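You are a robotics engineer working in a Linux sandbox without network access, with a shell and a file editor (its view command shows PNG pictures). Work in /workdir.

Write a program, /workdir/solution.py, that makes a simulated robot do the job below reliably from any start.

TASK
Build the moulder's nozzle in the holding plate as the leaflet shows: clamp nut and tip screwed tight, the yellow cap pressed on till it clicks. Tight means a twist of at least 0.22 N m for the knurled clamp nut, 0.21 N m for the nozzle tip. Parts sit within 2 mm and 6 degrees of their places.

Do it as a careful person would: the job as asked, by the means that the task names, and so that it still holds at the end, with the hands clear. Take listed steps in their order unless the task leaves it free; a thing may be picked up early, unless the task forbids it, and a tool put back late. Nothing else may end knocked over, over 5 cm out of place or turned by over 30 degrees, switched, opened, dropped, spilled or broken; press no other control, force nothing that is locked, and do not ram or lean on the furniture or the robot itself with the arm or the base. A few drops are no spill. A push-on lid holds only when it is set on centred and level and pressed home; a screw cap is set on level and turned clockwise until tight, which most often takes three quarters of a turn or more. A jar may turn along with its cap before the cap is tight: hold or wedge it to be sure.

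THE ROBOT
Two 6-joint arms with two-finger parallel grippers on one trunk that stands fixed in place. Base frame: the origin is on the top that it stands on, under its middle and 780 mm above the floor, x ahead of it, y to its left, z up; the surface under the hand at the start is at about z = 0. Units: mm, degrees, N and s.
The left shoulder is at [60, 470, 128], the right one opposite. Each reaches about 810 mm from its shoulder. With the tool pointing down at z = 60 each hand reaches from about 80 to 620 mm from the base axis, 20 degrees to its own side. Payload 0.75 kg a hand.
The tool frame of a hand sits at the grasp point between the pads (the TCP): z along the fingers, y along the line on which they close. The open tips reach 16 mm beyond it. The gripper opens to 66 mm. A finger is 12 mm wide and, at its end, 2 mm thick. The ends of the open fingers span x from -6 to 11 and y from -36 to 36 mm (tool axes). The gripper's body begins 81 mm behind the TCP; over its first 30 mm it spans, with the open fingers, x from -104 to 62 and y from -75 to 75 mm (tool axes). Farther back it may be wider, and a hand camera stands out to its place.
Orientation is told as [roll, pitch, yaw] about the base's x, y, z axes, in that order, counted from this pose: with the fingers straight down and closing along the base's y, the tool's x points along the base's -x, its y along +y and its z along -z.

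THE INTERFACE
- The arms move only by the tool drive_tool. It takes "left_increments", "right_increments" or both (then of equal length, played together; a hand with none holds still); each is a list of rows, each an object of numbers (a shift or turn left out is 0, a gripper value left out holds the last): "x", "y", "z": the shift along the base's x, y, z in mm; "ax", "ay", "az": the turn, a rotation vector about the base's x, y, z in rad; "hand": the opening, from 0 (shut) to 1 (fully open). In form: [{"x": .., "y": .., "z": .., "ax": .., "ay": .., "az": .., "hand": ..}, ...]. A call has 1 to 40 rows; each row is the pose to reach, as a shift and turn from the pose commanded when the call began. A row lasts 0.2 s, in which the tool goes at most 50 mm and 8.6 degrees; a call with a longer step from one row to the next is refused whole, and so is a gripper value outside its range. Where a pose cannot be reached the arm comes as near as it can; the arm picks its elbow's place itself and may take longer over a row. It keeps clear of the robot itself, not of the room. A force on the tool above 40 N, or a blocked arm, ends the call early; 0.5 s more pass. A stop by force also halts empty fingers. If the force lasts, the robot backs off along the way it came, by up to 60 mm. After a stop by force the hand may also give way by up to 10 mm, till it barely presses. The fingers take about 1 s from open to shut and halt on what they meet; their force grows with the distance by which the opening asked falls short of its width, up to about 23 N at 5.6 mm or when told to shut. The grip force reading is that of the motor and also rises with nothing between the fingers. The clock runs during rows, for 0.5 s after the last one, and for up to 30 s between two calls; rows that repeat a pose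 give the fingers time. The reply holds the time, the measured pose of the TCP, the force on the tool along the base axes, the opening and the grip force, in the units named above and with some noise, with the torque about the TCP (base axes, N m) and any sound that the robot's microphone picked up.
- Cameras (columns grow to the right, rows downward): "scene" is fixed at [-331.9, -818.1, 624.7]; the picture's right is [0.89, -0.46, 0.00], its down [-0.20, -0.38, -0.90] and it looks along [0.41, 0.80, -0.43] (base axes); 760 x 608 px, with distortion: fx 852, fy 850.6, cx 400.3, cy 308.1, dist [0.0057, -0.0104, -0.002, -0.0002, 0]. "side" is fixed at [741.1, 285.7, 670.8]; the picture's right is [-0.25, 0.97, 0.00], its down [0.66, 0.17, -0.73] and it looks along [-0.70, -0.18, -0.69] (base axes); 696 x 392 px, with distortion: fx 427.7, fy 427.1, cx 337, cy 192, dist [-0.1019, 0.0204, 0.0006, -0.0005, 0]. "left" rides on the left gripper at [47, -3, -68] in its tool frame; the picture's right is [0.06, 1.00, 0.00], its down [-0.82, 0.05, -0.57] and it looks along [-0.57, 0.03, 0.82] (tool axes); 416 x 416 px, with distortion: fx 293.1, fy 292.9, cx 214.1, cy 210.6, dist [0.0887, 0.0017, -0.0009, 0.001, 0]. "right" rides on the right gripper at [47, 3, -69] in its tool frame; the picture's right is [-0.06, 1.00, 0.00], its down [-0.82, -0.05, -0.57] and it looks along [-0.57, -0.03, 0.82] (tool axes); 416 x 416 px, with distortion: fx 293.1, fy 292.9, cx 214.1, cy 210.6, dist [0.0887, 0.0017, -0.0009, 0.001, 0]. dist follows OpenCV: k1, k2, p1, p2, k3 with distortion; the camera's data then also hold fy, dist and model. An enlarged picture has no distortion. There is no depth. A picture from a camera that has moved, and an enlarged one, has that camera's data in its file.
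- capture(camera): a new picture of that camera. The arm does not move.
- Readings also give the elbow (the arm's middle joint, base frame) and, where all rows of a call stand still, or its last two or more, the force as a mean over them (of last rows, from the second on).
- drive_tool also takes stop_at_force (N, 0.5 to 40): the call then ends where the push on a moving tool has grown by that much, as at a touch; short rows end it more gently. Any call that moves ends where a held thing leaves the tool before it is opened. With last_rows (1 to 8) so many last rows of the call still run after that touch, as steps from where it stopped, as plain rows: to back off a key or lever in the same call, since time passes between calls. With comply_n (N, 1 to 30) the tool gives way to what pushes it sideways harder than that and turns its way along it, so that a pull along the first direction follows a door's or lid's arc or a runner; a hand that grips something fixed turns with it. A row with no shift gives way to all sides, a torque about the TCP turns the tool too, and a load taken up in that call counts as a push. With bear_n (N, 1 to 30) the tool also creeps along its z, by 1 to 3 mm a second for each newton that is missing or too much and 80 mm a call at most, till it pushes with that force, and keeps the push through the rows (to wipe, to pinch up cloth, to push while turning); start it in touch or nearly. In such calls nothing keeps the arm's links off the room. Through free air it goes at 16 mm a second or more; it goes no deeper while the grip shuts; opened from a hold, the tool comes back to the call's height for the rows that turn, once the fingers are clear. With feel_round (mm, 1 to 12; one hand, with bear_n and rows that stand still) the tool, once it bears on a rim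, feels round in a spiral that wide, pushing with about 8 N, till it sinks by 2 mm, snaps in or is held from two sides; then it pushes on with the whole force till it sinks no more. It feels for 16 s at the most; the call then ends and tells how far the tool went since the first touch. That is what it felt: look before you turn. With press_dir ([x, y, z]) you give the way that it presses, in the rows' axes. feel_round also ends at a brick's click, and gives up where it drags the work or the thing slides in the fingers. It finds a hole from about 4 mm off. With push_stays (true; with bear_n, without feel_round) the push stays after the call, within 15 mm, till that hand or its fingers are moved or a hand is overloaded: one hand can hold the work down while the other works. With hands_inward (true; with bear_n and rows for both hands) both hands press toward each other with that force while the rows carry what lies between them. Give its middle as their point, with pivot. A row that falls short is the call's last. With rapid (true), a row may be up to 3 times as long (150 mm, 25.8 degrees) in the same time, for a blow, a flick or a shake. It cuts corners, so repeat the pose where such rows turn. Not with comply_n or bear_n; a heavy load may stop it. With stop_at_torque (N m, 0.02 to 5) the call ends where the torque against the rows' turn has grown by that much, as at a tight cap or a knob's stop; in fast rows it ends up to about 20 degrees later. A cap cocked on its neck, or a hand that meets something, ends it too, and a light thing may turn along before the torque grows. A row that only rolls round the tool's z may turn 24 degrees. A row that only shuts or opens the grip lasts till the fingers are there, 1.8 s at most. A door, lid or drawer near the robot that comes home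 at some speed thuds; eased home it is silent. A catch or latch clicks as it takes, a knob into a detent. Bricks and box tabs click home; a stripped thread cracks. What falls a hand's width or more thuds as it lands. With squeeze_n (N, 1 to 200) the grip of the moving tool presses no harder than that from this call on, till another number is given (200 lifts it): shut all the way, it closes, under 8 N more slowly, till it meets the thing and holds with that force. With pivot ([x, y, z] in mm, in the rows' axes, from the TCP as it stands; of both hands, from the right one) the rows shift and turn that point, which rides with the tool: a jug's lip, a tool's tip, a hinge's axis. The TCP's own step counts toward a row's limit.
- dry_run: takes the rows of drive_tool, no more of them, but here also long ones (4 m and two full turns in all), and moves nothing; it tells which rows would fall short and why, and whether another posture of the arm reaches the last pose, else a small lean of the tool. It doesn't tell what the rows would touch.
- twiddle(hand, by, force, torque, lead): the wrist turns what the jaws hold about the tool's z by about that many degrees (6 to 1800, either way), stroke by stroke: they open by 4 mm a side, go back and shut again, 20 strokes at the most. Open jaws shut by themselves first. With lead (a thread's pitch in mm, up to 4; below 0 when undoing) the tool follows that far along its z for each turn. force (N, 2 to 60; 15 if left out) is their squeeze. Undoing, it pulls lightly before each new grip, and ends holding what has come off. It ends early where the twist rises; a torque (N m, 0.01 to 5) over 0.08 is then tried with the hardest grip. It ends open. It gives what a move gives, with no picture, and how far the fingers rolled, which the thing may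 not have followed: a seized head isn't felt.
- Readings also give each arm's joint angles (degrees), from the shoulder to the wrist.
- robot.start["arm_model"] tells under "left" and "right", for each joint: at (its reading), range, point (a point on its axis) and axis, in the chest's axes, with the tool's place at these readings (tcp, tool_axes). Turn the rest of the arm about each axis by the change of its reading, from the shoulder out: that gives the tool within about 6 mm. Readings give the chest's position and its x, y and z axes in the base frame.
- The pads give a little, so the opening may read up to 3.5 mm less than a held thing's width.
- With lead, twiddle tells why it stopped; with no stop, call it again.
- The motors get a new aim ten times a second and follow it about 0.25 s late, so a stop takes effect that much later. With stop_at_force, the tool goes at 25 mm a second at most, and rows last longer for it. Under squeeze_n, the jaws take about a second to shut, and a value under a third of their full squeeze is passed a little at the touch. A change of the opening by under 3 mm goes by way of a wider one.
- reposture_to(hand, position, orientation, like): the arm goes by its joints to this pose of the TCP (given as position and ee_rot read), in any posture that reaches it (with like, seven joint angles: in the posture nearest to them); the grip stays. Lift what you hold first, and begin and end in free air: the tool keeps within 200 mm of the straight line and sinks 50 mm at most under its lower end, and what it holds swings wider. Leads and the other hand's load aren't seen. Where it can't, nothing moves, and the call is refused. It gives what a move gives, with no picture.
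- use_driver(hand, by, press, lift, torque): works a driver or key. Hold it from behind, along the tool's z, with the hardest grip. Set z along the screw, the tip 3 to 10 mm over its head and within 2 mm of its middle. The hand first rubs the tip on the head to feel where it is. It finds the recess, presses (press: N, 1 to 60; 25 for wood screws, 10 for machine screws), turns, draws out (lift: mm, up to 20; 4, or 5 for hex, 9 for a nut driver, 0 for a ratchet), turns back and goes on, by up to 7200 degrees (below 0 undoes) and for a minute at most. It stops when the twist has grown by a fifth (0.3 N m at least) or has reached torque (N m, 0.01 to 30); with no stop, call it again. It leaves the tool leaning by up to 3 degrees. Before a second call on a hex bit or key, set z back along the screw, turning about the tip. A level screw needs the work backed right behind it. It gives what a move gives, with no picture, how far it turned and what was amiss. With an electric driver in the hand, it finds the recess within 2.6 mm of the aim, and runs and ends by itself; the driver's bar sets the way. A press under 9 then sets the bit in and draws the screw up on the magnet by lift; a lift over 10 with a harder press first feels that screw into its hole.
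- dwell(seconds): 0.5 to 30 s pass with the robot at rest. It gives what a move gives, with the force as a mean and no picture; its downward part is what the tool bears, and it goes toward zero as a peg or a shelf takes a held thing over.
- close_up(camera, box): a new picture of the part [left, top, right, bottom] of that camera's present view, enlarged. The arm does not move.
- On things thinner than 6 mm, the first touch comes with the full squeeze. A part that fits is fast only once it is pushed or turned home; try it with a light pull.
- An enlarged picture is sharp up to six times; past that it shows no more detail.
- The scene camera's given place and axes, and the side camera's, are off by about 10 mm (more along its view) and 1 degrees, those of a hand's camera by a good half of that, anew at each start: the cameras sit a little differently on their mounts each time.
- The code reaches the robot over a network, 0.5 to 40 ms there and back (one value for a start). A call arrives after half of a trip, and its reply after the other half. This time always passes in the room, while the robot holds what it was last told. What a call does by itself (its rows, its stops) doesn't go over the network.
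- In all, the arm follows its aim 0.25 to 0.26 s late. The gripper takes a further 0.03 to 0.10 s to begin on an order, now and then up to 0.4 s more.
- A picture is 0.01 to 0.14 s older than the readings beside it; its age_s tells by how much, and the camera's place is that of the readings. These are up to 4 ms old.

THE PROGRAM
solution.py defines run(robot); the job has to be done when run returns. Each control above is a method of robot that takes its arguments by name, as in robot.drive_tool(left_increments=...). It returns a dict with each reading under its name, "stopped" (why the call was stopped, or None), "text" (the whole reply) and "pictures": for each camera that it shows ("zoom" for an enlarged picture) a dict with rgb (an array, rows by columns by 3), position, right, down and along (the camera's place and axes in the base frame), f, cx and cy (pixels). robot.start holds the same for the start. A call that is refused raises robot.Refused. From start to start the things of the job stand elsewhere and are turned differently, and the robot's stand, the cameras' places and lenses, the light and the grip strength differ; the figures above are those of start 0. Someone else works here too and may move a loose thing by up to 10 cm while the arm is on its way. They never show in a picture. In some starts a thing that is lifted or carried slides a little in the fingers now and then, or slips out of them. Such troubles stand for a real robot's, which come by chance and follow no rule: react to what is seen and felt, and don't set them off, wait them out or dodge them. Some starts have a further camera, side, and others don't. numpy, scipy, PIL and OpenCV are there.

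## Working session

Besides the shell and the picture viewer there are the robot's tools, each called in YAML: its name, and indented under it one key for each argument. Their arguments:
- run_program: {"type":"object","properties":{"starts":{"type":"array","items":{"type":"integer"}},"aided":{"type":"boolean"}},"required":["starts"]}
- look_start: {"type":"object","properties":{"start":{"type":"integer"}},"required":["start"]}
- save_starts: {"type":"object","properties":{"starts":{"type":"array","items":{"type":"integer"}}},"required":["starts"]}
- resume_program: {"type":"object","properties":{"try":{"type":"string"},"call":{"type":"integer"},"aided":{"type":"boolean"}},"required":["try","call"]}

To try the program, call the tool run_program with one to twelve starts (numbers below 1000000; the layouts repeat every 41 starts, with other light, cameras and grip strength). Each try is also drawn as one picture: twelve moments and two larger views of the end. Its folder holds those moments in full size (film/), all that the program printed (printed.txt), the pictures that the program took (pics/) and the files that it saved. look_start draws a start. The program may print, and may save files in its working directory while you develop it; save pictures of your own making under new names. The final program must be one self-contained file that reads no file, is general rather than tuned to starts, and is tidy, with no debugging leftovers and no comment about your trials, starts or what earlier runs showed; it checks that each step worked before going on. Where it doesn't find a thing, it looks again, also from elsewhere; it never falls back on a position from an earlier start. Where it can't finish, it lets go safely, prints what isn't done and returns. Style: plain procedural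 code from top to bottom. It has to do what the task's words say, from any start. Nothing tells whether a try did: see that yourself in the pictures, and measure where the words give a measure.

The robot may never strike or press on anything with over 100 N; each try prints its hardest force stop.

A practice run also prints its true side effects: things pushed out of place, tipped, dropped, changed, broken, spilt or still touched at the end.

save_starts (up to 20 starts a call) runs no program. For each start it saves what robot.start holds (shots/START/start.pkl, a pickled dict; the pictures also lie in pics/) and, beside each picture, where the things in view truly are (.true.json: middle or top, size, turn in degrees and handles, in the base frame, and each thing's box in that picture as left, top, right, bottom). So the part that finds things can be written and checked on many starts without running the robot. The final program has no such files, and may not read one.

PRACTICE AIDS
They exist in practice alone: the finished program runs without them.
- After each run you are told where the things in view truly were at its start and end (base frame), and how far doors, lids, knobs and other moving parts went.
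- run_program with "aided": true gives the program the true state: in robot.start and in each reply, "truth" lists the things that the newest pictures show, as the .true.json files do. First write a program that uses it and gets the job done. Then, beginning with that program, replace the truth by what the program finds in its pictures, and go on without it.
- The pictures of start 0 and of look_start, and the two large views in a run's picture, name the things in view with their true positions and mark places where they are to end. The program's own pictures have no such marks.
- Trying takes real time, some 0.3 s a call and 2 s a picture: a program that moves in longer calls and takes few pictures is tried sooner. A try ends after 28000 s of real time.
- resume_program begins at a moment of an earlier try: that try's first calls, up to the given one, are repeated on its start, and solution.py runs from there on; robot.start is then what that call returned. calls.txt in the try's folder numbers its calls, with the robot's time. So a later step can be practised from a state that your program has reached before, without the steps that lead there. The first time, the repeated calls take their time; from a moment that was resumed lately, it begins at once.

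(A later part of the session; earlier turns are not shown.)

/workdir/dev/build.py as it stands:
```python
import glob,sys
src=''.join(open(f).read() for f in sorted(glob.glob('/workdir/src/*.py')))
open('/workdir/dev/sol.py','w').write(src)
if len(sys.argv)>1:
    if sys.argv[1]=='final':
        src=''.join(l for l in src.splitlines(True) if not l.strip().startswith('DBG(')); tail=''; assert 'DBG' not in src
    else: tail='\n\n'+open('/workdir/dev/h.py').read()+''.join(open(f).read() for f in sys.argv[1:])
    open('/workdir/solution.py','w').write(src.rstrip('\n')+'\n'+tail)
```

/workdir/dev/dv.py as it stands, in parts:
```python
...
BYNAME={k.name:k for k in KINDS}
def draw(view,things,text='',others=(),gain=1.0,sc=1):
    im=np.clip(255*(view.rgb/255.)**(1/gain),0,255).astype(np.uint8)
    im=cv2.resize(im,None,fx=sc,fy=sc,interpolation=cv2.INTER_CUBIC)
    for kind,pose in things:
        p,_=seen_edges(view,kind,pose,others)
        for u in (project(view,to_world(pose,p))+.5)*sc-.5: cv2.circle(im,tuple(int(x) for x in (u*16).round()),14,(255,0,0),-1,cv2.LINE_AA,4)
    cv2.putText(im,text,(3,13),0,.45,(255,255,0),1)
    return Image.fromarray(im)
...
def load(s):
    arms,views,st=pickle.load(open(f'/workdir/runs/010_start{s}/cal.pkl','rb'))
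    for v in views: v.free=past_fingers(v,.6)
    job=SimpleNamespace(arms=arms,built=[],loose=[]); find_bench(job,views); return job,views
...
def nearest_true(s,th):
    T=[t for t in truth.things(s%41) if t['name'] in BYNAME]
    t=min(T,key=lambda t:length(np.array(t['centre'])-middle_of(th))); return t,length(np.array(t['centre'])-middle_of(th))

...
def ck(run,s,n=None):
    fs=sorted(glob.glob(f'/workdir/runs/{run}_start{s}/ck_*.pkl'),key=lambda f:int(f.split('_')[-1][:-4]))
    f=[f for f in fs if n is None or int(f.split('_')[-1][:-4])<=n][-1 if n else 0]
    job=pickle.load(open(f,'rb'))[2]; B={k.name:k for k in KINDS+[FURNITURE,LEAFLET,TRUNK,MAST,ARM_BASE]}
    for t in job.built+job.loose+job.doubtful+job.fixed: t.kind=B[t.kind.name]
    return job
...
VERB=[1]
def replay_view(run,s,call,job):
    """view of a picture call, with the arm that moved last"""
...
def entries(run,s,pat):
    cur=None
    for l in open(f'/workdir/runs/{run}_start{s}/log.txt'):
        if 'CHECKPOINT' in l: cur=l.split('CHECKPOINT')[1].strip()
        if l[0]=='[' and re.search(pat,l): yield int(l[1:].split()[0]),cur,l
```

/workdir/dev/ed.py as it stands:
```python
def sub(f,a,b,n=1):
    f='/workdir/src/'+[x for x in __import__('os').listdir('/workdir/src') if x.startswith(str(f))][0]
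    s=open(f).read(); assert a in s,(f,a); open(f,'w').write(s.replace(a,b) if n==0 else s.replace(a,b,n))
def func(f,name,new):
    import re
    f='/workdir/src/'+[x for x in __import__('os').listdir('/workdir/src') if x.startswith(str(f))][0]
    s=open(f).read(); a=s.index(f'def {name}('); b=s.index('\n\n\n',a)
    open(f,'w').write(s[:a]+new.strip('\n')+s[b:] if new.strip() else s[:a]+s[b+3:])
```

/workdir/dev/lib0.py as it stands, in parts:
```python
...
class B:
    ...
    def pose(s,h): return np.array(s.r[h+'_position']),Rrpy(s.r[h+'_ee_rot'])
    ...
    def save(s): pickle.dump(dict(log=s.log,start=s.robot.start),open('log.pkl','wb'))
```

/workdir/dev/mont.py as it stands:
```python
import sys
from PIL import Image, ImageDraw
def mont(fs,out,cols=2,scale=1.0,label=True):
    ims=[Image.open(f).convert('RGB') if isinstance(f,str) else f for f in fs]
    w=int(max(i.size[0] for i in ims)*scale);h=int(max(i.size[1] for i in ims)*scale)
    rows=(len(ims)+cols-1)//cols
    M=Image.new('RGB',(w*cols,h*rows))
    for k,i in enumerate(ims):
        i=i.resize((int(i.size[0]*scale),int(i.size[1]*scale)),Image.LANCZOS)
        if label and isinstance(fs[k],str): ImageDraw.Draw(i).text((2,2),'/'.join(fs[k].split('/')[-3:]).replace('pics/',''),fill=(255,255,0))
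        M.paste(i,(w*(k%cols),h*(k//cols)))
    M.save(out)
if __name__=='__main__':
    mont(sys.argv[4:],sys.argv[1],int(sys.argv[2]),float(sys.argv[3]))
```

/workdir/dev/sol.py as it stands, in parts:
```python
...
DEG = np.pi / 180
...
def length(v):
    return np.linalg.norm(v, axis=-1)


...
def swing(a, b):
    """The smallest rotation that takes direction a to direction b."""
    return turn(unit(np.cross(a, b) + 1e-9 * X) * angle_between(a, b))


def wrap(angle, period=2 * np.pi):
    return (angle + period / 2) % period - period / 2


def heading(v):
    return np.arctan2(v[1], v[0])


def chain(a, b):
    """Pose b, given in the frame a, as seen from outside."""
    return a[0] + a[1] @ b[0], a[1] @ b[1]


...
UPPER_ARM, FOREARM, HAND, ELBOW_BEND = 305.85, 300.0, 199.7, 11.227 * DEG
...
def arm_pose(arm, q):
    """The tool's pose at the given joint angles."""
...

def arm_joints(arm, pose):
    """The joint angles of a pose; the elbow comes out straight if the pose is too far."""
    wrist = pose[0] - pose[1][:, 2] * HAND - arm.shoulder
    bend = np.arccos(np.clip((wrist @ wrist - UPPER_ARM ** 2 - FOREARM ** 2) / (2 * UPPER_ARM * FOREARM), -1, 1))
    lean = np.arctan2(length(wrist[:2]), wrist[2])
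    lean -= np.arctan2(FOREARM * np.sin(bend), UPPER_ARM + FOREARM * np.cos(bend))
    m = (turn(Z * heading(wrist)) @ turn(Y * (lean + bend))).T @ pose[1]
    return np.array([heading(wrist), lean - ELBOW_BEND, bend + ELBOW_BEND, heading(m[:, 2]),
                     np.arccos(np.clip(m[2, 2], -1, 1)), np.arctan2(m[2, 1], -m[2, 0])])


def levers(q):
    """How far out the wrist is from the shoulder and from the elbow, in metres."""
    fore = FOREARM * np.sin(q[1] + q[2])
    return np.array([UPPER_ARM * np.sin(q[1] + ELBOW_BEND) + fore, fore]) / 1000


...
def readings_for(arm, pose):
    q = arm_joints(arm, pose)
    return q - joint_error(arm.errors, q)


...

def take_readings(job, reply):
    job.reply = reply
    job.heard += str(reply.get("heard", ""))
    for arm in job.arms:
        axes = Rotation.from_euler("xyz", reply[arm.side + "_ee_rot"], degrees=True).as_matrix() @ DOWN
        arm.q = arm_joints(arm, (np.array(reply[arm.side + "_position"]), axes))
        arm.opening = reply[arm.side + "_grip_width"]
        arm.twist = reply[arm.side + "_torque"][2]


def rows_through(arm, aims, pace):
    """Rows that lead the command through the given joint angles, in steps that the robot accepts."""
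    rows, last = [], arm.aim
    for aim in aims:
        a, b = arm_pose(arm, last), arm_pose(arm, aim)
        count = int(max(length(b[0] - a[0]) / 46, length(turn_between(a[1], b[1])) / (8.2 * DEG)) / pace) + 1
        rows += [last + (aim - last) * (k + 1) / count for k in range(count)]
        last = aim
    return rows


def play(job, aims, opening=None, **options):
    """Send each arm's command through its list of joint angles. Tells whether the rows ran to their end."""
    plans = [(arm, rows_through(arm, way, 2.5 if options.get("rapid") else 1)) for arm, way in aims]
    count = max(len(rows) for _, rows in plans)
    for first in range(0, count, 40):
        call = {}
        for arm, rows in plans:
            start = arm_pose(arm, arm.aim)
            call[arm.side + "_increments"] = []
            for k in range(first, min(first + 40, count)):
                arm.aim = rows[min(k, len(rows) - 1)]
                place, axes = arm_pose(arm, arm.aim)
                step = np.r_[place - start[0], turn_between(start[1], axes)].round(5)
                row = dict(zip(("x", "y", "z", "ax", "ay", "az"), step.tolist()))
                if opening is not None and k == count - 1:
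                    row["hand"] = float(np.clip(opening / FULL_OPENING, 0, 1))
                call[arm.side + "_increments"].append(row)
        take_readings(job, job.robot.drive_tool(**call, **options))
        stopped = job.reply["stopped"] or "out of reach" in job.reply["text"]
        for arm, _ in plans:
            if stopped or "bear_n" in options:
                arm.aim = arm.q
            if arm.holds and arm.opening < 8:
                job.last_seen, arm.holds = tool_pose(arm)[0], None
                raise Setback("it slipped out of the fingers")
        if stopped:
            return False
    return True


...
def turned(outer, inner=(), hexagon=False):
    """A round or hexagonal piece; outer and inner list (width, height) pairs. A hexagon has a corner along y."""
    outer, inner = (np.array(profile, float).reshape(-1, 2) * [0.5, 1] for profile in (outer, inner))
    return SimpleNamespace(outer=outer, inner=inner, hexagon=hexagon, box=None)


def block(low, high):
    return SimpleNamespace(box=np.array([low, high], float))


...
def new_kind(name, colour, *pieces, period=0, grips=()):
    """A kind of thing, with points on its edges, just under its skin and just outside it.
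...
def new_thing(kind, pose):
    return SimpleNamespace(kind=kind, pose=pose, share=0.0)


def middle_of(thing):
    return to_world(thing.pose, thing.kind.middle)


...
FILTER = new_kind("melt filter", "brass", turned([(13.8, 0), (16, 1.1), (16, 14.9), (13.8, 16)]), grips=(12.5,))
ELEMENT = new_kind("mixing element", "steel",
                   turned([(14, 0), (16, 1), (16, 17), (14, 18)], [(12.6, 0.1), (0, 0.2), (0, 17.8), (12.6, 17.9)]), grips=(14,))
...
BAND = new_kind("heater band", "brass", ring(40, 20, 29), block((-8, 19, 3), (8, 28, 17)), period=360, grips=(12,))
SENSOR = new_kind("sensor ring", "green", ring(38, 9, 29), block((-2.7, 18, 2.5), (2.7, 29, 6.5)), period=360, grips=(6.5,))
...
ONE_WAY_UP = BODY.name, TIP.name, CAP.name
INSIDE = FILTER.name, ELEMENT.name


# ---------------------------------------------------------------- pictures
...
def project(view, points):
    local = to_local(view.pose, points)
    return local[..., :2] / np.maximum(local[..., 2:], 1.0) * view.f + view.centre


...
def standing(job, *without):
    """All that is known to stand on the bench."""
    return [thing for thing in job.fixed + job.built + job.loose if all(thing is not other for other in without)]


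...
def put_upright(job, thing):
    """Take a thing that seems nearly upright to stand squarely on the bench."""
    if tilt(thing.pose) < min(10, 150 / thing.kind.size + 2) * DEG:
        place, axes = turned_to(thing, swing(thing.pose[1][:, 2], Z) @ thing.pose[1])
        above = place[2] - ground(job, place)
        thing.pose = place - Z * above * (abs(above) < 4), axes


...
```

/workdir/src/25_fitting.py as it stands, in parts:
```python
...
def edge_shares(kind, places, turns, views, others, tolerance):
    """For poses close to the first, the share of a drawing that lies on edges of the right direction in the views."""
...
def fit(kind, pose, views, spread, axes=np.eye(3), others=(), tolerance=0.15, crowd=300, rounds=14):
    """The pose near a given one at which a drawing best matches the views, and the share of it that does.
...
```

View /workdir/dev/a.png

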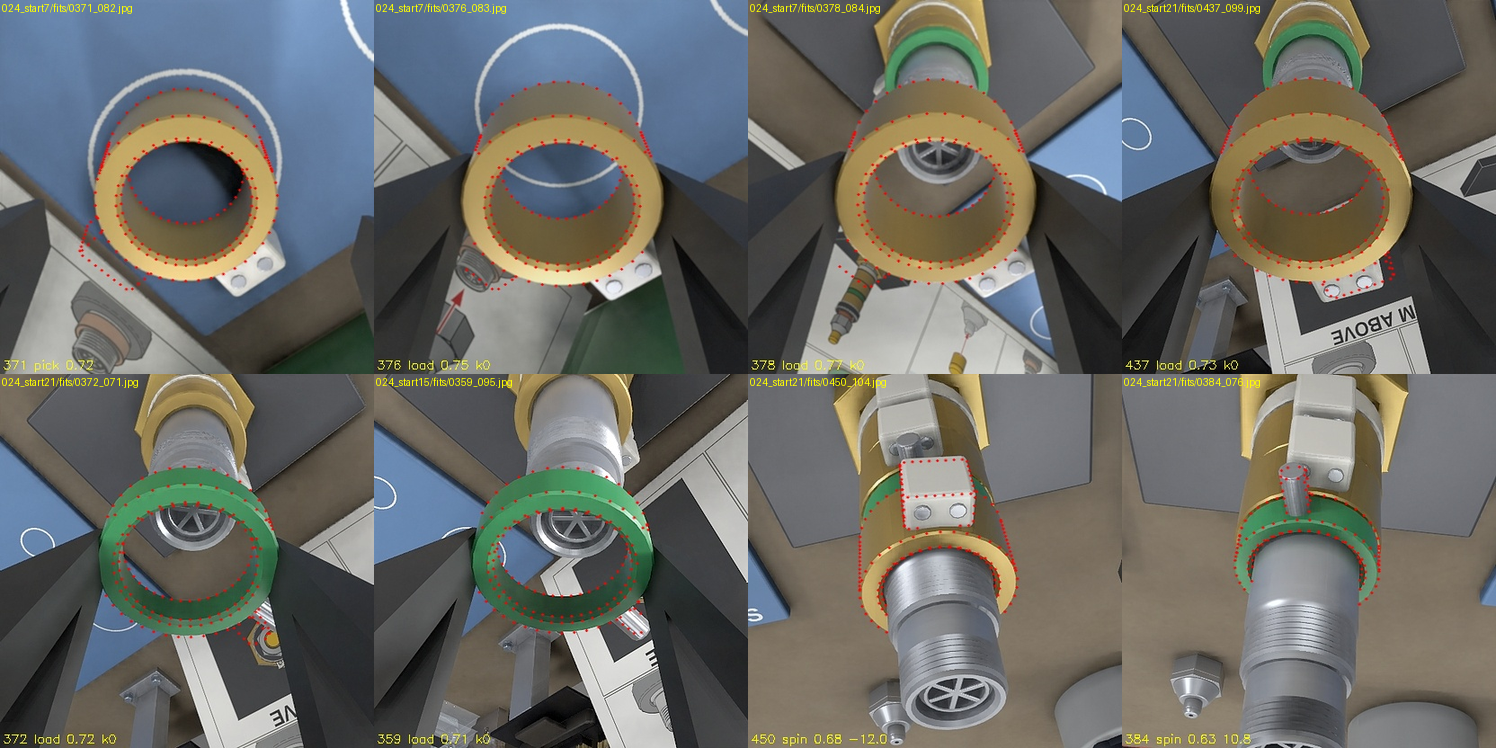

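```bash
cd /workdir; cat dev/dv.py dev/q7.py; cat dev/truth.py | head -30; cat dev/p1.py
```

```text
import sys,pickle,time; sys.path.insert(0,'/workdir/dev')
from sol import *
import sol, truth
from mont import mont
from PIL import Image
np.set_printoptions(precision=2,suppress=True,linewidth=170)
BYNAME={k.name:k for k in KINDS}
def draw(view,things,text='',others=(),gain=1.0,sc=1):
    im=np.clip(255*(view.rgb/255.)**(1/gain),0,255).astype(np.uint8)
    im=cv2.resize(im,None,fx=sc,fy=sc,interpolation=cv2.INTER_CUBIC)
    for kind,pose in things:
        p,_=seen_edges(view,kind,pose,others)
        for u in (project(view,to_world(pose,p))+.5)*sc-.5: cv2.circle(im,tuple(int(x) for x in (u*16).round()),14,(255,0,0),-1,cv2.LINE_AA,4)
    cv2.putText(im,text,(3,13),0,.45,(255,255,0),1)
    return Image.fromarray(im)
def true_pose(t):
    k=BYNAME[t['name']]; R=turn(Z*t['yaw']*DEG); c=np.array(t['centre'],float)
    return c-R@np.array([0,{'heater band':4,'sensor ring':5}.get(k.name,0),k.height/2]),R

def load(s):
    arms,views,st=pickle.load(open(f'/workdir/runs/010_start{s}/cal.pkl','rb'))
    for v in views: v.free=past_fingers(v,.6)
    job=SimpleNamespace(arms=arms,built=[],loose=[]); find_bench(job,views); return job,views
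ST=(0,2,3,4,6,14,15,16,18,19,30,36)
def nearest_true(s,th):
    T=[t for t in truth.things(s%41) if t['name'] in BYNAME]
    t=min(T,key=lambda t:length(np.array(t['centre'])-middle_of(th))); return t,length(np.array(t['centre'])-middle_of(th))

def crop(v,th,text,others=(),size=230):
    im=np.array(draw(v,[(th.kind,th.pose)],'',others,1.4,4)); c=(project(v,middle_of(th))+.5)*4; h=max(90,4*1.25*th.kind.size*v.f/length(v.pose[0]-middle_of(th)))
    im=cv2.resize(cv2.getRectSubPix(im,(int(2*h),)*2,tuple(c)),(size,size),interpolation=cv2.INTER_AREA); cv2.putText(im,text,(3,13),0,.42,(255,255,0),1); return Image.fromarray(im)

import glob,json,re,ast
def ck(run,s,n=None):
    fs=sorted(glob.glob(f'/workdir/runs/{run}_start{s}/ck_*.pkl'),key=lambda f:int(f.split('_')[-1][:-4]))
    f=[f for f in fs if n is None or int(f.split('_')[-1][:-4])<=n][-1 if n else 0]
    job=pickle.load(open(f,'rb'))[2]; B={k.name:k for k in KINDS+[FURNITURE,LEAFLET,TRUNK,MAST,ARM_BASE]}
    for t in job.built+job.loose+job.doubtful+job.fixed: t.kind=B[t.kind.name]
    return job
def pic(run,s,call):
    d=f'/workdir/runs/{run}_start{s}/'
    ns=[int(l.split()[0]) for l in open(d+'calls.txt') if l.split()[-1] in('capture','close_up')]
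    fs=[f for f in sorted(glob.glob(d+'pics/*.png'),key=lambda f:int(f.split('/')[-1].split('_')[0])) if not f.split('/')[-1].startswith('000')]
    f=fs[ns.index(call)-len(ns)]; p=json.load(open(f[:-3]+'json')); p['rgb']=np.array(Image.open(f).convert('RGB')); return p
sol.DBG=lambda *a,**k: print(*[x for x in a if not hasattr(x,'rgb') and not isinstance(x,list)]) if VERB[0] else None
VERB=[1]
def replay_view(run,s,call,job):
    """view of a picture call, with the arm that moved last"""
    last=None
    for l in open(f'/workdir/runs/{run}_start{s}/replies.txt'):
        if int(l.split()[0])>call: break
        if '_increments' in l: last=l
    arm=job.arms['right_inc' in last]; v=ast.literal_eval(re.search(r'\(\[.*?\)',last)[0])
    arm.q=arm_joints(arm,(np.array(v[0]),Rotation.from_euler('xyz',v[1],degrees=True).as_matrix()@DOWN)); arm.opening=v[4]
    return new_view(arm,pic(run,s,call))
def entries(run,s,pat):
    cur=None
    for l in open(f'/workdir/runs/{run}_start{s}/log.txt'):
        if 'CHECKPOINT' in l: cur=l.split('CHECKPOINT')[1].strip()
        if l[0]=='[' and re.search(pat,l): yield int(l[1:].split()[0]),cur,l
from dv import *
import collections
D=collections.defaultdict(list); last=[None]
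sol.DBG=lambda *a,**k: last.__setitem__(0,a[2:])
for s in map(int,sys.argv[1:]):
  seen=collections.Counter()
  for c,cur,l in entries('023',s,r'\] seat '):
    job=ck('023',s,c); k=len(job.built)-1; st=STEPS[k]; seen[k]+=1
    if st.kind is ELEMENT and k not in(2,5): continue
    seat0=st.seat-6*(st.kind.name in(NUT.name,TIP.name) and seen[k]>1); inside=st.kind.name in INSIDE
    v=replay_view('023',s,c,job); out=[]
    for low in (0,) if inside or k==0 else (0,5):
        job=ck('023',s,c); seat=seat0-low; part=new_thing(st.kind,seat_pose(job,seat))
        sight_nozzle(job,[v],seat_pose(job,128 if inside else seat)[0],part); part.pose=seat_pose(job,seat)
        ok=seen_seated(job,part,v); out.append(f'{"Y" if ok else "n"}{last[0][0][6:]}/{last[0][1][2]:.1f}')
    D[s].append(st.kind.name.split()[-1][:4]+' '+' '.join(out))
  print(s,' | '.join(D[s]))
import json,glob,sys
def things(s):
    out=[]
    for f in sorted(glob.glob(f'/workdir/shots/{s}/pics/*.true.json')):
        for t in json.load(open(f))['things']:
            if not any(o['name']==t['name'] and o['centre']==t['centre'] for o in out):
                out.append(t)
    return out
if __name__=='__main__':
    for s in sys.argv[1:]:
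        print('start',s)
        for t in sorted(things(s),key=lambda t:t['name']):
            print('  ',{k:v for k,v in t.items() if k!='box'})
from dv import *
job,views=load(3); base=job.mats.pose; fixed=job.fixed
def world(s):
    T=[t for t in truth.things(s) if t['name'] in BYNAME]
    pl=[t for t in T if t['name']==PLATE.name][0]; sh=round(pl['centre'][1]/100)*100
    pose=(np.array([173.,sh,0]),np.eye(3)); job.mats=new_thing(MATS,pose)
    job.fixed=[new_thing(FURNITURE, pose), new_thing(LEAFLET, chain(pose, (219 * X, turn(Y * 29.7 * DEG))))]+fixed[2:]
    job.loose=[]
    for t in T:
        k=BYNAME[t['name']]; th=new_thing(k,true_pose(t)); tl=t.get('tilt',0)*DEG
        if tl>.05:
            c=middle_of(th); hs=[(t['yaw']+90*SG)*DEG] if tl>1.4 else evenly(24)
            if k is BODY and tl<1.4: hs=[{14:-57,17:-62,15:-5,18:-8}[s]*DEG]
            ps=[turned_to(th,turn(np.array([-np.sin(h),np.cos(h),0])*tl)@th.pose[1]) for h in hs]
            th.pose=max(ps,key=lambda p:gaps([job.mats],to_world(p,k.edges[:,:3])).min()+min(0,lowest(k,p)))
        if k is PLATE: plate=th
        else: job.loose.append(th)
    A=plate.pose[1] if plate.pose[1][0,1]>0 else plate.pose[1]@turn(Z*np.pi)
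    job.built=[plate]; job.nozzle=(plate.pose[0]+20*Z,A); job.setbacks=0
    for a in job.arms: a.q=readings_for(a,PARKED[a.side]); a.opening=66; a.holds=None
if __name__=='__main__':
  SG=int(sys.argv[1])
  for s in map(int,sys.argv[2:]):
    world(s); o=[]; t0=time.time()
    for st in STEPS:
        c=[t for t in job.loose if t.kind is st.kind]
        if c:
            th=job.wanted=c[0]; g=choose_grip(job,th,st); job.loose=[t for t in job.loose if t is not th]
            nm=st.kind.name.split()[-1 if 'ring' not in st.kind.name else 0][:3]+(f'@{tilt(th.pose)/DEG:.0f}' if tilt(th.pose)>.05 else '')
            if not g: o.append(nm+':NONE')
            else:
                lean=180-tilt(g.load.pose)/DEG; sd=hasattr(g.way,'hand')
                if lean>10 or sd or g.room<4 or g.cost+g.way.cost>3: o.append(f"{nm}:{g.arm.side[0]}{lean:.0f},r{g.room:.0f}"+(f",set{tilt(g.way.pose)/DEG:.0f}" if sd else ''))
        job.built.append(new_thing(st.kind,seat_pose(job,st.seat)))
    print(s,*o,f'{time.time()-t0:.0f}s',flush=True)
```

```bash
cd /workdir; cp -r src /workdir/dev/src_024; cd dev; cat > x.py <<'E'
from ed import *
sub(10,'''def arm_joints(arm, pose):
    """The joint angles of a pose; the elbow comes out straight if the pose is too far."""''','''def arm_joints(arm, pose, least_bend=0.0):
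    """The joint angles of a pose; the elbow comes out at its least bend if the pose is too far."""''')
sub(10,'''/ (2 * UPPER_ARM * FOREARM), -1, 1))''','''/ (2 * UPPER_ARM * FOREARM), -1, np.cos(least_bend)))''')
sub(10,'''    q = arm_joints(arm, pose)
    return q - joint''','''    q = arm_joints(arm, pose, 12 * DEG)
    return q - joint''')
sub(10,'''def take_readings(''','''def command_for(arm, aim):
    """The commanded pose from which an arm sags to the given joint angles."""
    return arm_pose(arm, aim - np.r_[0, levers(aim) * [2.6, 1.0], 0, 0, 0] * DEG)


def take_readings(''')
sub(10,"a, b = arm_pose(arm, last), arm_pose(arm, aim)","a, b = command_for(arm, last), command_for(arm, aim)")
sub(10,"start = arm_pose(arm, arm.aim)\n","start = command_for(arm, arm.aim)\n")
sub(10,"place, axes = arm_pose(arm, arm.aim)","place, axes = command_for(arm, arm.aim)")
sub(15,"INSIDE = FILTER.name, ELEMENT.name\n",'''INSIDE = FILTER.name, ELEMENT.name
WITH_TERMINAL = {kind.name: [new_kind("", kind.colour, piece) for piece in kind.pieces] for kind in (BAND, SENSOR)}
''')
s=open('/workdir/src/25_fitting.py').read()
s+='''def find_terminal(thing, views, others=(), within=np.pi):
    """Turn a ring's drawing to where the views show its terminal. Tells by how much that beats the other directions."""
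    hoop, terminal = WITH_TERMINAL[thing.kind.name]
    spins = (np.arange(0, 360, 15)[:, None] + np.r_[0:8, -7:0]) * DEG
    turns = thing.pose[1] @ Rotation.from_rotvec(np.outer(spins, Z)).as_matrix()
    shares = np.concatenate([edge_shares(terminal, np.tile(thing.pose[0], (15, 1)), sector, views,
                                         [new_thing(hoop, thing.pose), *others], 0.45) for sector in np.split(turns, 24)])
    spins = wrap(spins.ravel())
    best = np.argmax(shares * (abs(spins) <= within))
    thing.pose = thing.pose[0], turns[best]
    return shares[best] - shares[abs(wrap(spins - spins[best])) > 6.5 * DEG].max()


'''
open('/workdir/src/25_fitting.py','w').write(s)
E
python3 x.py; python3 build.py; cat > q9.py <<'E'
from dv import *
VERB[0]=0; ims=[]
for run,ss in (('024',(2,4,7,8,11,13,15,21,28,30)),('023',(0,5,6,14,16,19,20,33,36))):
 for s in ss:
  out=[]; done=set()
  for c,cur,l in entries(run,s,r'\] pick '):
    if cur not in WITH_TERMINAL: continue
    job=ck(run,s,c); k=len(job.built)
    if k in done: continue
    done.add(k); v=replay_view(run,s,c,job)
    c_=[t for t in job.loose if t.kind.name==cur]
    th=min(c_,key=lambda t:length(project(v,middle_of(t))-208)); put_upright(job,th); old=th.pose
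    th.pose,sh=fit(th.kind,th.pose,[v],(2.5,2.5,.5,0,0,4),others=standing(job,th))
    if sh<.3: continue
    t0=time.time(); m=find_terminal(th,[v],standing(job,th)); dt=time.time()-t0
    t,d=nearest_true(s,th)
    e=lambda p: wrap(heading(p[1][:,0])-t['yaw']*DEG,np.pi)/DEG
    out.append(f"{cur[0]} {e(old):.0f}>{e(th.pose):.0f}({m:.2f})")
    if abs(e(th.pose))>3 or m<.12: ims.append(draw(v,[(th.kind,th.pose)],f'{s} {c} {m:.2f}'))
  print(run,s,*out,sep='  ')
print(dt)
W=Image.new('RGB',(416*4,416*2))
for i,im in enumerate(ims[:8]): W.paste(im,(416*(i%4),416*(i//4)))
W.save('a.png')
E
python3 q9.py
```

```text
024  2  h -1>-1(0.43)  h 0>0(0.29)  s -2>0(0.12)  h 0>-0(0.20)
024  4  h 0>84(0.00)  h -0>-1(0.25)  s -1>-1(0.08)
024  7  h -0>-0(0.05)  h -2>-1(0.24)  s -0>-1(0.10)  h -88>-1(0.19)
024  8  h 0>0(0.17)  h 2>0(0.30)  s 0>-4(0.02)  h 1>1(0.17)
024  11  h 1>1(0.28)  h 1>1(0.33)  s -2>1(0.06)  h 1>0(0.20)
024  13  h 0>-1(0.11)  h 1>1(0.21)  s 0>-1(0.07)  h 1>0(0.15)
024  15  h 0>1(0.23)  h -0>1(0.30)  s -1>4(0.05)  h 1>1(0.18)
024  21  h -2>-1(0.17)  h 0>-0(0.31)  s -8>0(0.13)  h -1>-1(0.29)
024  28  h 0>-0(0.22)  h -0>-0(0.23)  s 2>-1(0.13)  h -1>0(0.24)
024  30  h 0>1(0.30)  h 1>0(0.20)  s 0>0(0.10)  h 1>2(0.18)
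023  0  h -0>-0(0.11)  h 1>1(0.25)  s -0>0(0.11)  h 0>-0(0.34)Traceback (most recent call last):
  File "/workdir/dev/q9.py", line 12, in <module>
    th=min(c_,key=lambda t:length(project(v,middle_of(t))-208)); put_upright(job,th); old=th.pose
ValueError: min() iterable argument is empty
```

```bash
cd /workdir/dev; sed -i 's/    th=min(c_/    if not c_: continue\n    th=min(c_/' q9.py; python3 q9.py | tail -10
```

```text
023  0  h -0>-0(0.11)  h 1>1(0.25)  s -0>0(0.11)  h 0>-0(0.34)
023  5  h -0>0(0.24)  h 0>0(0.29)  s 1>-1(0.09)
023  6  h -1>0(0.29)  h -1>-0(0.13)  s 1>1(0.04)  h -0>0(0.25)
023  14  h -2>-0(0.32)  h -1>-1(0.28)  s 0>4(0.11)  h -1>-0(0.19)
023  16  h 0>-0(0.07)  h -1>-1(0.22)  s -0>-0(0.01)  h -1>-1(0.26)
023  19  h -0>-0(0.23)  h -1>-0(0.07)  s -33>0(0.01)  h -0>0(0.20)
023  20  h 0>0(0.33)  h 0>1(0.29)  s 1>-5(0.01)  h 0>1(0.20)
023  33  h -0>-0(0.26)  h 1>0(0.40)  s -1>1(0.14)  h -0>-0(0.28)
023  36  h 0>0(0.14)  h 1>0(0.24)  s 2>1(0.03)  h -0>1(0.28)
0.03934836387634277
```

View /workdir/dev/a.png

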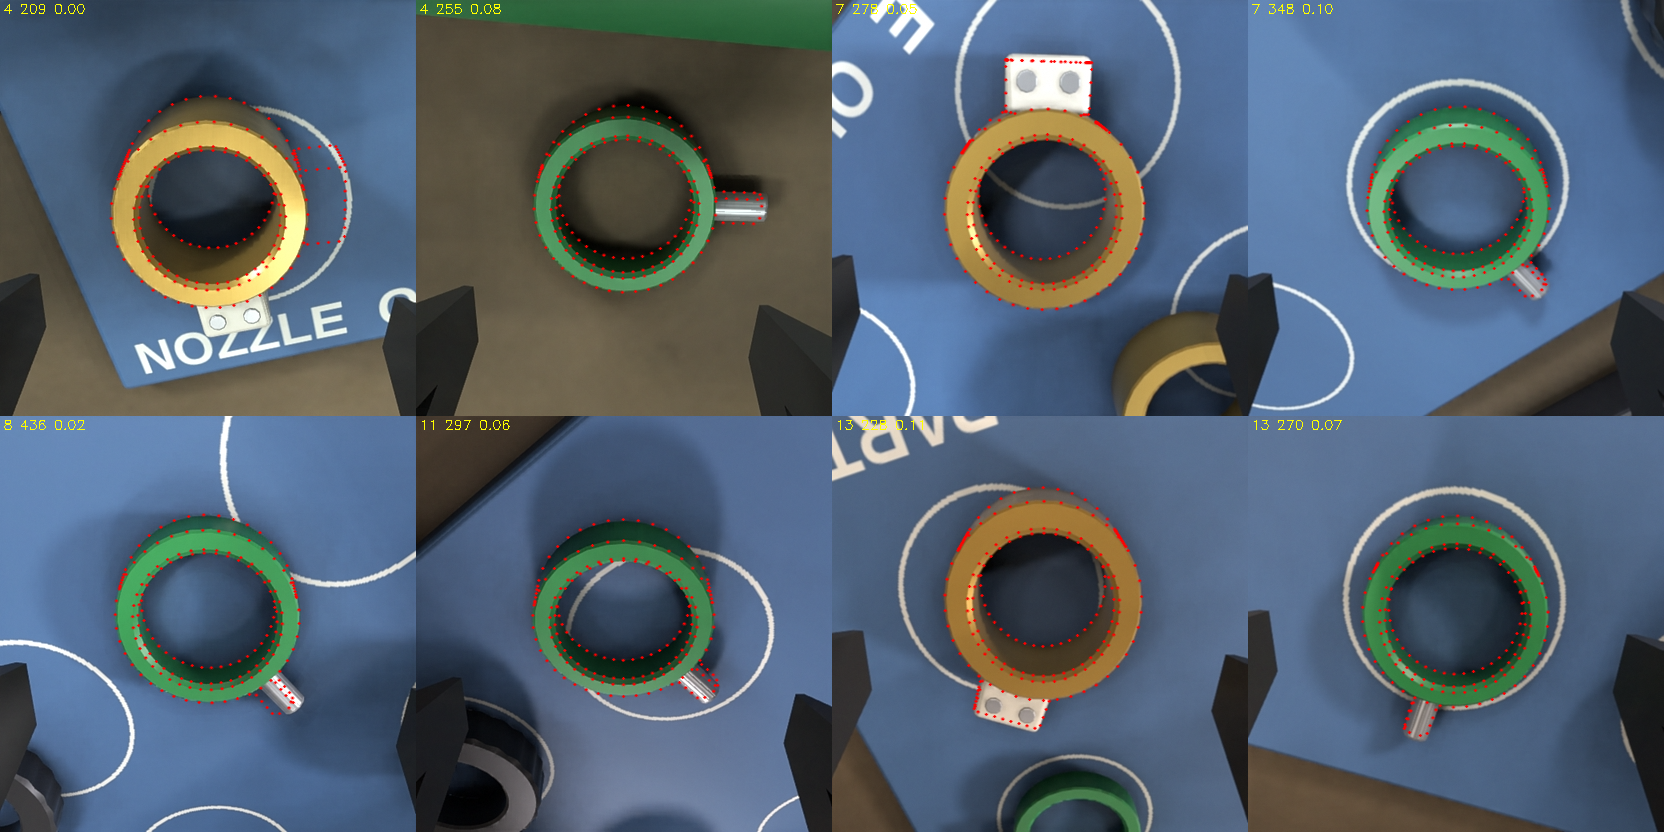

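```bash
cd /workdir/dev; cat > x.py <<'E'
from ed import *
sub(15,'''WITH_TERMINAL = {kind.name: [new_kind("", kind.colour, piece) for piece in kind.pieces] for kind in (BAND, SENSOR)}
''','''HOOPS = {kind.name: new_kind("hoop", kind.colour, kind.pieces[0]) for kind in (BAND, SENSOR)}
TERMINALS = {BAND.name: new_thing(new_kind("terminal", "white", BAND.pieces[1]), (0 * Z, np.eye(3))),
             SENSOR.name: new_thing(new_kind("pin", "steel", turned([(5.4, 0), (5.4, 12)])), (17 * Y + 4.5 * Z, swing(Z, Y)))}
''')
func(25,'find_terminal','''
def find_terminal(thing, views, others=(), within=np.pi):
    """Turn a ring's drawing to where the views show its terminal. Tells by how much that beats the other directions."""
    terminal, others = TERMINALS[thing.kind.name], [new_thing(HOOPS[thing.kind.name], thing.pose), *others]
    spins = wrap((np.arange(0, 360, 15)[:, None] + np.r_[0:8, -7:0]).ravel() * DEG)
    turns = thing.pose[1] @ Rotation.from_rotvec(np.outer(spins, Z)).as_matrix()
    shares = np.concatenate([edge_shares(terminal.kind, *chain((thing.pose[0], sector), terminal.pose), views, others, 0.45)
                             for sector in np.split(turns, 24)])
    best = np.argmax(shares * (abs(spins) <= within))
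    thing.pose = thing.pose[0], turns[best]
    return shares[best] - shares[abs(wrap(spins - spins[best])) > 6.5 * DEG].max()
''')
E
python3 x.py; python3 build.py; cat > q10.py <<'E'
from dv import *
VERB[0]=0; D=[]
for run,ss in (('024',(2,4,7,8,11,13,15,21,28,30)),('023',(0,5,6,14,16,19,20,33,36))):
 for s in ss:
  done=set()
  for c,cur,l in entries(run,s,r'\] pick '):
    if cur not in TERMINALS: continue
    job=ck(run,s,c); k=len(job.built)
    if k in done: continue
    done.add(k); v=replay_view(run,s,c,job)
    c_=[t for t in job.loose if t.kind.name==cur]
    if not c_: continue
    th=min(c_,key=lambda t:length(project(v,middle_of(t))-208)); put_upright(job,th)
    th.pose,sh=fit(th.kind,th.pose,[v],(2.5,2.5,.5,0,0,4),others=standing(job,th))
    if sh<.3: continue
    t,d=nearest_true(s,th); v.distances=None; D.append((run,s,c,cur,th.pose,v,t['yaw']))
pickle.dump(D,open('term.pkl','wb'))
E
python3 q10.py; cat > q11.py <<'E'
from dv import *
D=pickle.load(open('term.pkl','rb'))
def test(name):
    E=[];M=[]
    for run,s,c,cur,pose,v,yaw in D:
        if cur==name:
            th=new_thing(BYNAME[cur],pose); M.append(find_terminal(th,[v])); E.append(wrap(heading(th.pose[1][:,0])-yaw*DEG,np.pi)/DEG)
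    E=np.abs(E); return f'med {np.median(E):.2f} >2.5:{(E>2.5).sum()} >8:{(E>8).sum()} of {len(E)} margin mean {np.mean(M):.3f} low {np.sort(M)[:3]}'
for d,e in product((4.6,5,5.4,6),(28.5,29,29.5,30)):
    TERMINALS[SENSOR.name].kind=new_kind("pin","steel",turned([(d,0),(d,e-17)])); print(d,e,test(SENSOR.name))
for w,e,lo,hi in [(8,28,3,17),(7.5,28,3,17),(8,28.7,3,17),(8,28,2,18),(8,28,4,16),(8,27.5,3,17),(8,29.4,3,17),(8.4,28,3,17)]:
    TERMINALS[BAND.name].kind=new_kind("pin","steel",block((-w,19,lo),(w,e,hi))); print(w,e,lo,hi,test(BAND.name))
E
python3 q11.py
```

```text
4.6 28.5 med 1.31 >2.5:3 >8:0 of 19 margin mean 0.118 low [0.02 0.03 0.03]
4.6 29 med 1.22 >2.5:1 >8:0 of 19 margin mean 0.176 low [0.04 0.06 0.08]
4.6 29.5 med 1.18 >2.5:1 >8:0 of 19 margin mean 0.274 low [0.1  0.14 0.14]
4.6 30 med 1.45 >2.5:0 >8:0 of 19 margin mean 0.405 low [0.1  0.14 0.21]
5 28.5 med 1.26 >2.5:2 >8:0 of 19 margin mean 0.096 low [0.   0.01 0.04]
5 29 med 1.18 >2.5:1 >8:0 of 19 margin mean 0.162 low [0.04 0.08 0.08]
5 29.5 med 1.17 >2.5:0 >8:0 of 19 margin mean 0.264 low [0.11 0.16 0.17]
5 30 med 1.04 >2.5:0 >8:0 of 19 margin mean 0.399 low [0.16 0.17 0.22]
5.4 28.5 med 0.78 >2.5:4 >8:2 of 19 margin mean 0.111 low [0.   0.03 0.04]
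5.4 29 med 0.46 >2.5:1 >8:0 of 19 margin mean 0.173 low [0.06 0.07 0.1 ]
5.4 29.5 med 0.55 >2.5:0 >8:0 of 19 margin mean 0.289 low [0.1  0.11 0.15]
5.4 30 med 0.46 >2.5:0 >8:0 of 19 margin mean 0.438 low [0.18 0.19 0.23]
6 28.5 med 0.31 >2.5:0 >8:0 of 19 margin mean 0.130 low [0.01 0.04 0.07]
6 29 med 0.31 >2.5:0 >8:0 of 19 margin mean 0.211 low [0.12 0.13 0.13]
6 29.5 med 0.40 >2.5:0 >8:0 of 19 margin mean 0.359 low [0.15 0.18 0.22]
6 30 med 0.40 >2.5:0 >8:0 of 19 margin mean 0.445 low [0.21 0.25 0.27]
8 28 3 17 med 0.43 >2.5:1 >8:1 of 55 margin mean 0.230 low [0.   0.05 0.07]
7.5 28 3 17 med 1.10 >2.5:6 >8:5 of 55 margin mean 0.162 low [0.01 0.01 0.01]
8 28.7 3 17 med 0.49 >2.5:0 >8:0 of 55 margin mean 0.291 low [0.06 0.12 0.13]
8 28 2 18 med 0.36 >2.5:0 >8:0 of 55 margin mean 0.264 low [0.   0.01 0.04]
8 28 4 16 med 0.60 >2.5:3 >8:3 of 55 margin mean 0.179 low [0.02 0.03 0.05]
8 27.5 3 17 med 0.43 >2.5:0 >8:0 of 55 margin mean 0.204 low [0.   0.07 0.07]
8 29.4 3 17 med 0.35 >2.5:0 >8:0 of 55 margin mean 0.322 low [0.04 0.06 0.17]
8.4 28 3 17 med 1.03 >2.5:6 >8:4 of 55 margin mean 0.164 low [0.02 0.02 0.02]
```

```bash
cd /workdir/dev; sed -i 's/product((4.6,5,5.4,6),(28.5,29,29.5,30))/product((6,6.4),(30,30.5,31))/; s/for w,e,lo,hi in .*/for w,e,lo,hi in [(8,29,3,17),(8,29,2.5,17.5),(8,29,2,18),(8,28.5,2,18),(8,29.5,2,18),(8,30,3,17),(8,29,1.5,18.5),(8,29,1,19)]:/' q11.py; python3 q11.py
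```

```text
6 30 med 0.40 >2.5:0 >8:0 of 19 margin mean 0.445 low [0.21 0.25 0.27]
6 30.5 med 0.40 >2.5:0 >8:0 of 19 margin mean 0.297 low [0.03 0.08 0.11]
6 31 med 0.46 >2.5:2 >8:1 of 19 margin mean 0.160 low [0.01 0.04 0.07]
6.4 30 med 0.54 >2.5:0 >8:0 of 19 margin mean 0.358 low [0.1  0.2  0.21]
6.4 30.5 med 0.55 >2.5:0 >8:0 of 19 margin mean 0.211 low [0.01 0.06 0.07]
6.4 31 med 0.45 >2.5:4 >8:1 of 19 margin mean 0.112 low [0.01 0.01 0.04]
8 29 3 17 med 0.49 >2.5:1 >8:0 of 55 margin mean 0.367 low [0.07 0.26 0.26]
8 29 2.5 17.5 med 0.43 >2.5:0 >8:0 of 55 margin mean 0.353 low [0.01 0.19 0.24]
8 29 2 18 med 0.43 >2.5:2 >8:1 of 55 margin mean 0.293 low [0.04 0.14 0.14]
8 28.5 2 18 med 0.49 >2.5:0 >8:0 of 55 margin mean 0.306 low [0.07 0.13 0.15]
8 29.5 2 18 med 0.49 >2.5:2 >8:0 of 55 margin mean 0.190 low [0.05 0.07 0.07]
8 30 3 17 med 0.50 >2.5:1 >8:0 of 55 margin mean 0.209 low [0.   0.08 0.09]
8 29 1.5 18.5 med 0.49 >2.5:2 >8:1 of 55 margin mean 0.221 low [0.05 0.05 0.07]
8 29 1 19 med 0.60 >2.5:2 >8:1 of 55 margin mean 0.180 low [0.01 0.01 0.03]
```

```bash
cd /workdir; cat runs/02[34]_start*/log.txt | grep WANT | python3 -c "
import sys,re,collections
D=collections.defaultdict(list)
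for l in sys.stdin:
    m=re.search(r'WANT (.*?) \[.*\] (\S+) (\S+)',l)
    if float(m[2])<1: D[m[1]].append(float(m[3]))
for k,v in D.items(): print(k,len(v),sorted(v)[:22])
"; cat runs/02[34]_start*/log.txt | awk '/CHECKPOINT/{k=$4" "$5} $3=="pick"{print k,$4}' | sort | awk '{k=$1" "$2; n[k]++; if(n[k]<=14) s[k]=s[k]" "$3} END{for(k in s) print k,n[k],s[k]}'; grep -h SETBACK runs/02[34]_start*/log.txt | cut -d' ' -f4- | sort | uniq -c
```

```text
melt filter 26 [0.33, 0.33, 0.33, 0.33, 0.33, 0.33, 0.39, 0.39, 0.43, 0.43, 0.44, 0.45, 0.46, 0.47, 0.47, 0.47, 0.48, 0.49, 0.49, 0.5, 0.5, 0.5]
mixing element 87 [0.26, 0.27, 0.29, 0.31, 0.31, 0.31, 0.33, 0.33, 0.33, 0.33, 0.33, 0.33, 0.33, 0.33, 0.33, 0.33, 0.33, 0.34, 0.34, 0.34, 0.35, 0.35]
insulating ring 21 [0.26, 0.3, 0.32, 0.33, 0.34, 0.34, 0.34, 0.34, 0.35, 0.35, 0.36, 0.36, 0.36, 0.36, 0.37, 0.39, 0.39, 0.4, 0.4, 0.41, 0.41]
heater band 61 [0.3, 0.31, 0.32, 0.32, 0.32, 0.32, 0.32, 0.33, 0.33, 0.33, 0.33, 0.34, 0.34, 0.34, 0.35, 0.35, 0.35, 0.36, 0.36, 0.36, 0.36, 0.36]
sensor ring 29 [0.25, 0.28, 0.29, 0.29, 0.3, 0.3, 0.3, 0.3, 0.31, 0.31, 0.31, 0.32, 0.33, 0.33, 0.35, 0.36, 0.36, 0.37, 0.37, 0.38, 0.38, 0.39]
knurled clamp nut 20 [0.33, 0.33, 0.34, 0.34, 0.35, 0.35, 0.35, 0.35, 0.36, 0.36, 0.36, 0.37, 0.37, 0.37, 0.4, 0.4, 0.4, 0.41, 0.41, 0.42]
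copper sealing ring 15 [0.36, 0.36, 0.37, 0.37, 0.38, 0.38, 0.39, 0.42, 0.43, 0.43, 0.44, 0.44, 0.45, 0.45, 0.46]
nozzle tip 14 [0.29, 0.32, 0.33, 0.33, 0.34, 0.35, 0.36, 0.37, 0.37, 0.37, 0.39, 0.4, 0.41, 0.42]
tip cap 30 [0.37, 0.49, 0.5, 0.5, 0.5, 0.5, 0.5, 0.5, 0.5, 0.5, 0.5, 0.5, 0.5, 0.5, 0.5, 0.5, 0.5, 0.5, 0.5, 0.51, 0.52, 0.52]
nozzle body 16 [0.27, 0.29, 0.29, 0.3, 0.31, 0.33, 0.33, 0.33, 0.34, 0.34, 0.35, 0.36, 0.37, 0.37, 0.38, 0.4]
knurled clamp 21  0.26 0.45 0.47 0.47 0.55 0.55 0.57 0.57 0.58 0.58 0.59 0.61 0.62 0.62
tip cap 17  0.04 0.59 0.62 0.64 0.64 0.64 0.65 0.65 0.65 0.67 0.68 0.69 0.71 0.71
sensor ring 29  0.46 0.69 0.69 0.69 0.70 0.70 0.71 0.72 0.72 0.72 0.72 0.72 0.73 0.73
heater band 65  0.21 0.44 0.64 0.65 0.66 0.66 0.66 0.68 0.69 0.69 0.69 0.69 0.71 0.71
nozzle body 26  0.47 0.55 0.57 0.58 0.60 0.61 0.63 0.65 0.65 0.65 0.65 0.66 0.67 0.68
mixing element 108  0.00 0.05 0.06 0.18 0.21 0.25 0.27 0.35 0.46 0.49 0.49 0.56 0.58 0.60
insulating ring 21  0.70 0.74 0.74 0.78 0.78 0.79 0.79 0.79 0.80 0.80 0.80 0.81 0.82 0.82
nozzle tip 17  0.51 0.52 0.54 0.54 0.56 0.56 0.57 0.57 0.57 0.57 0.58 0.60 0.60 0.60
copper sealing 17  0.38 0.61 0.64 0.65 0.66 0.66 0.66 0.66 0.67 0.67 0.67 0.68 0.68 0.69
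melt filter 28  0.50 0.51 0.55 0.55 0.56 0.60 0.61 0.61 0.61 0.62 0.62 0.64 0.65 0.66
      2 it doesn't go on
     10 it isn't where it was seen
      2 it slipped out of the fingers
     15 no hand can get at it
     14 the fingers didn't get hold of it
     14 the hand didn't get to its place
      6 the nozzle isn't where it was
```

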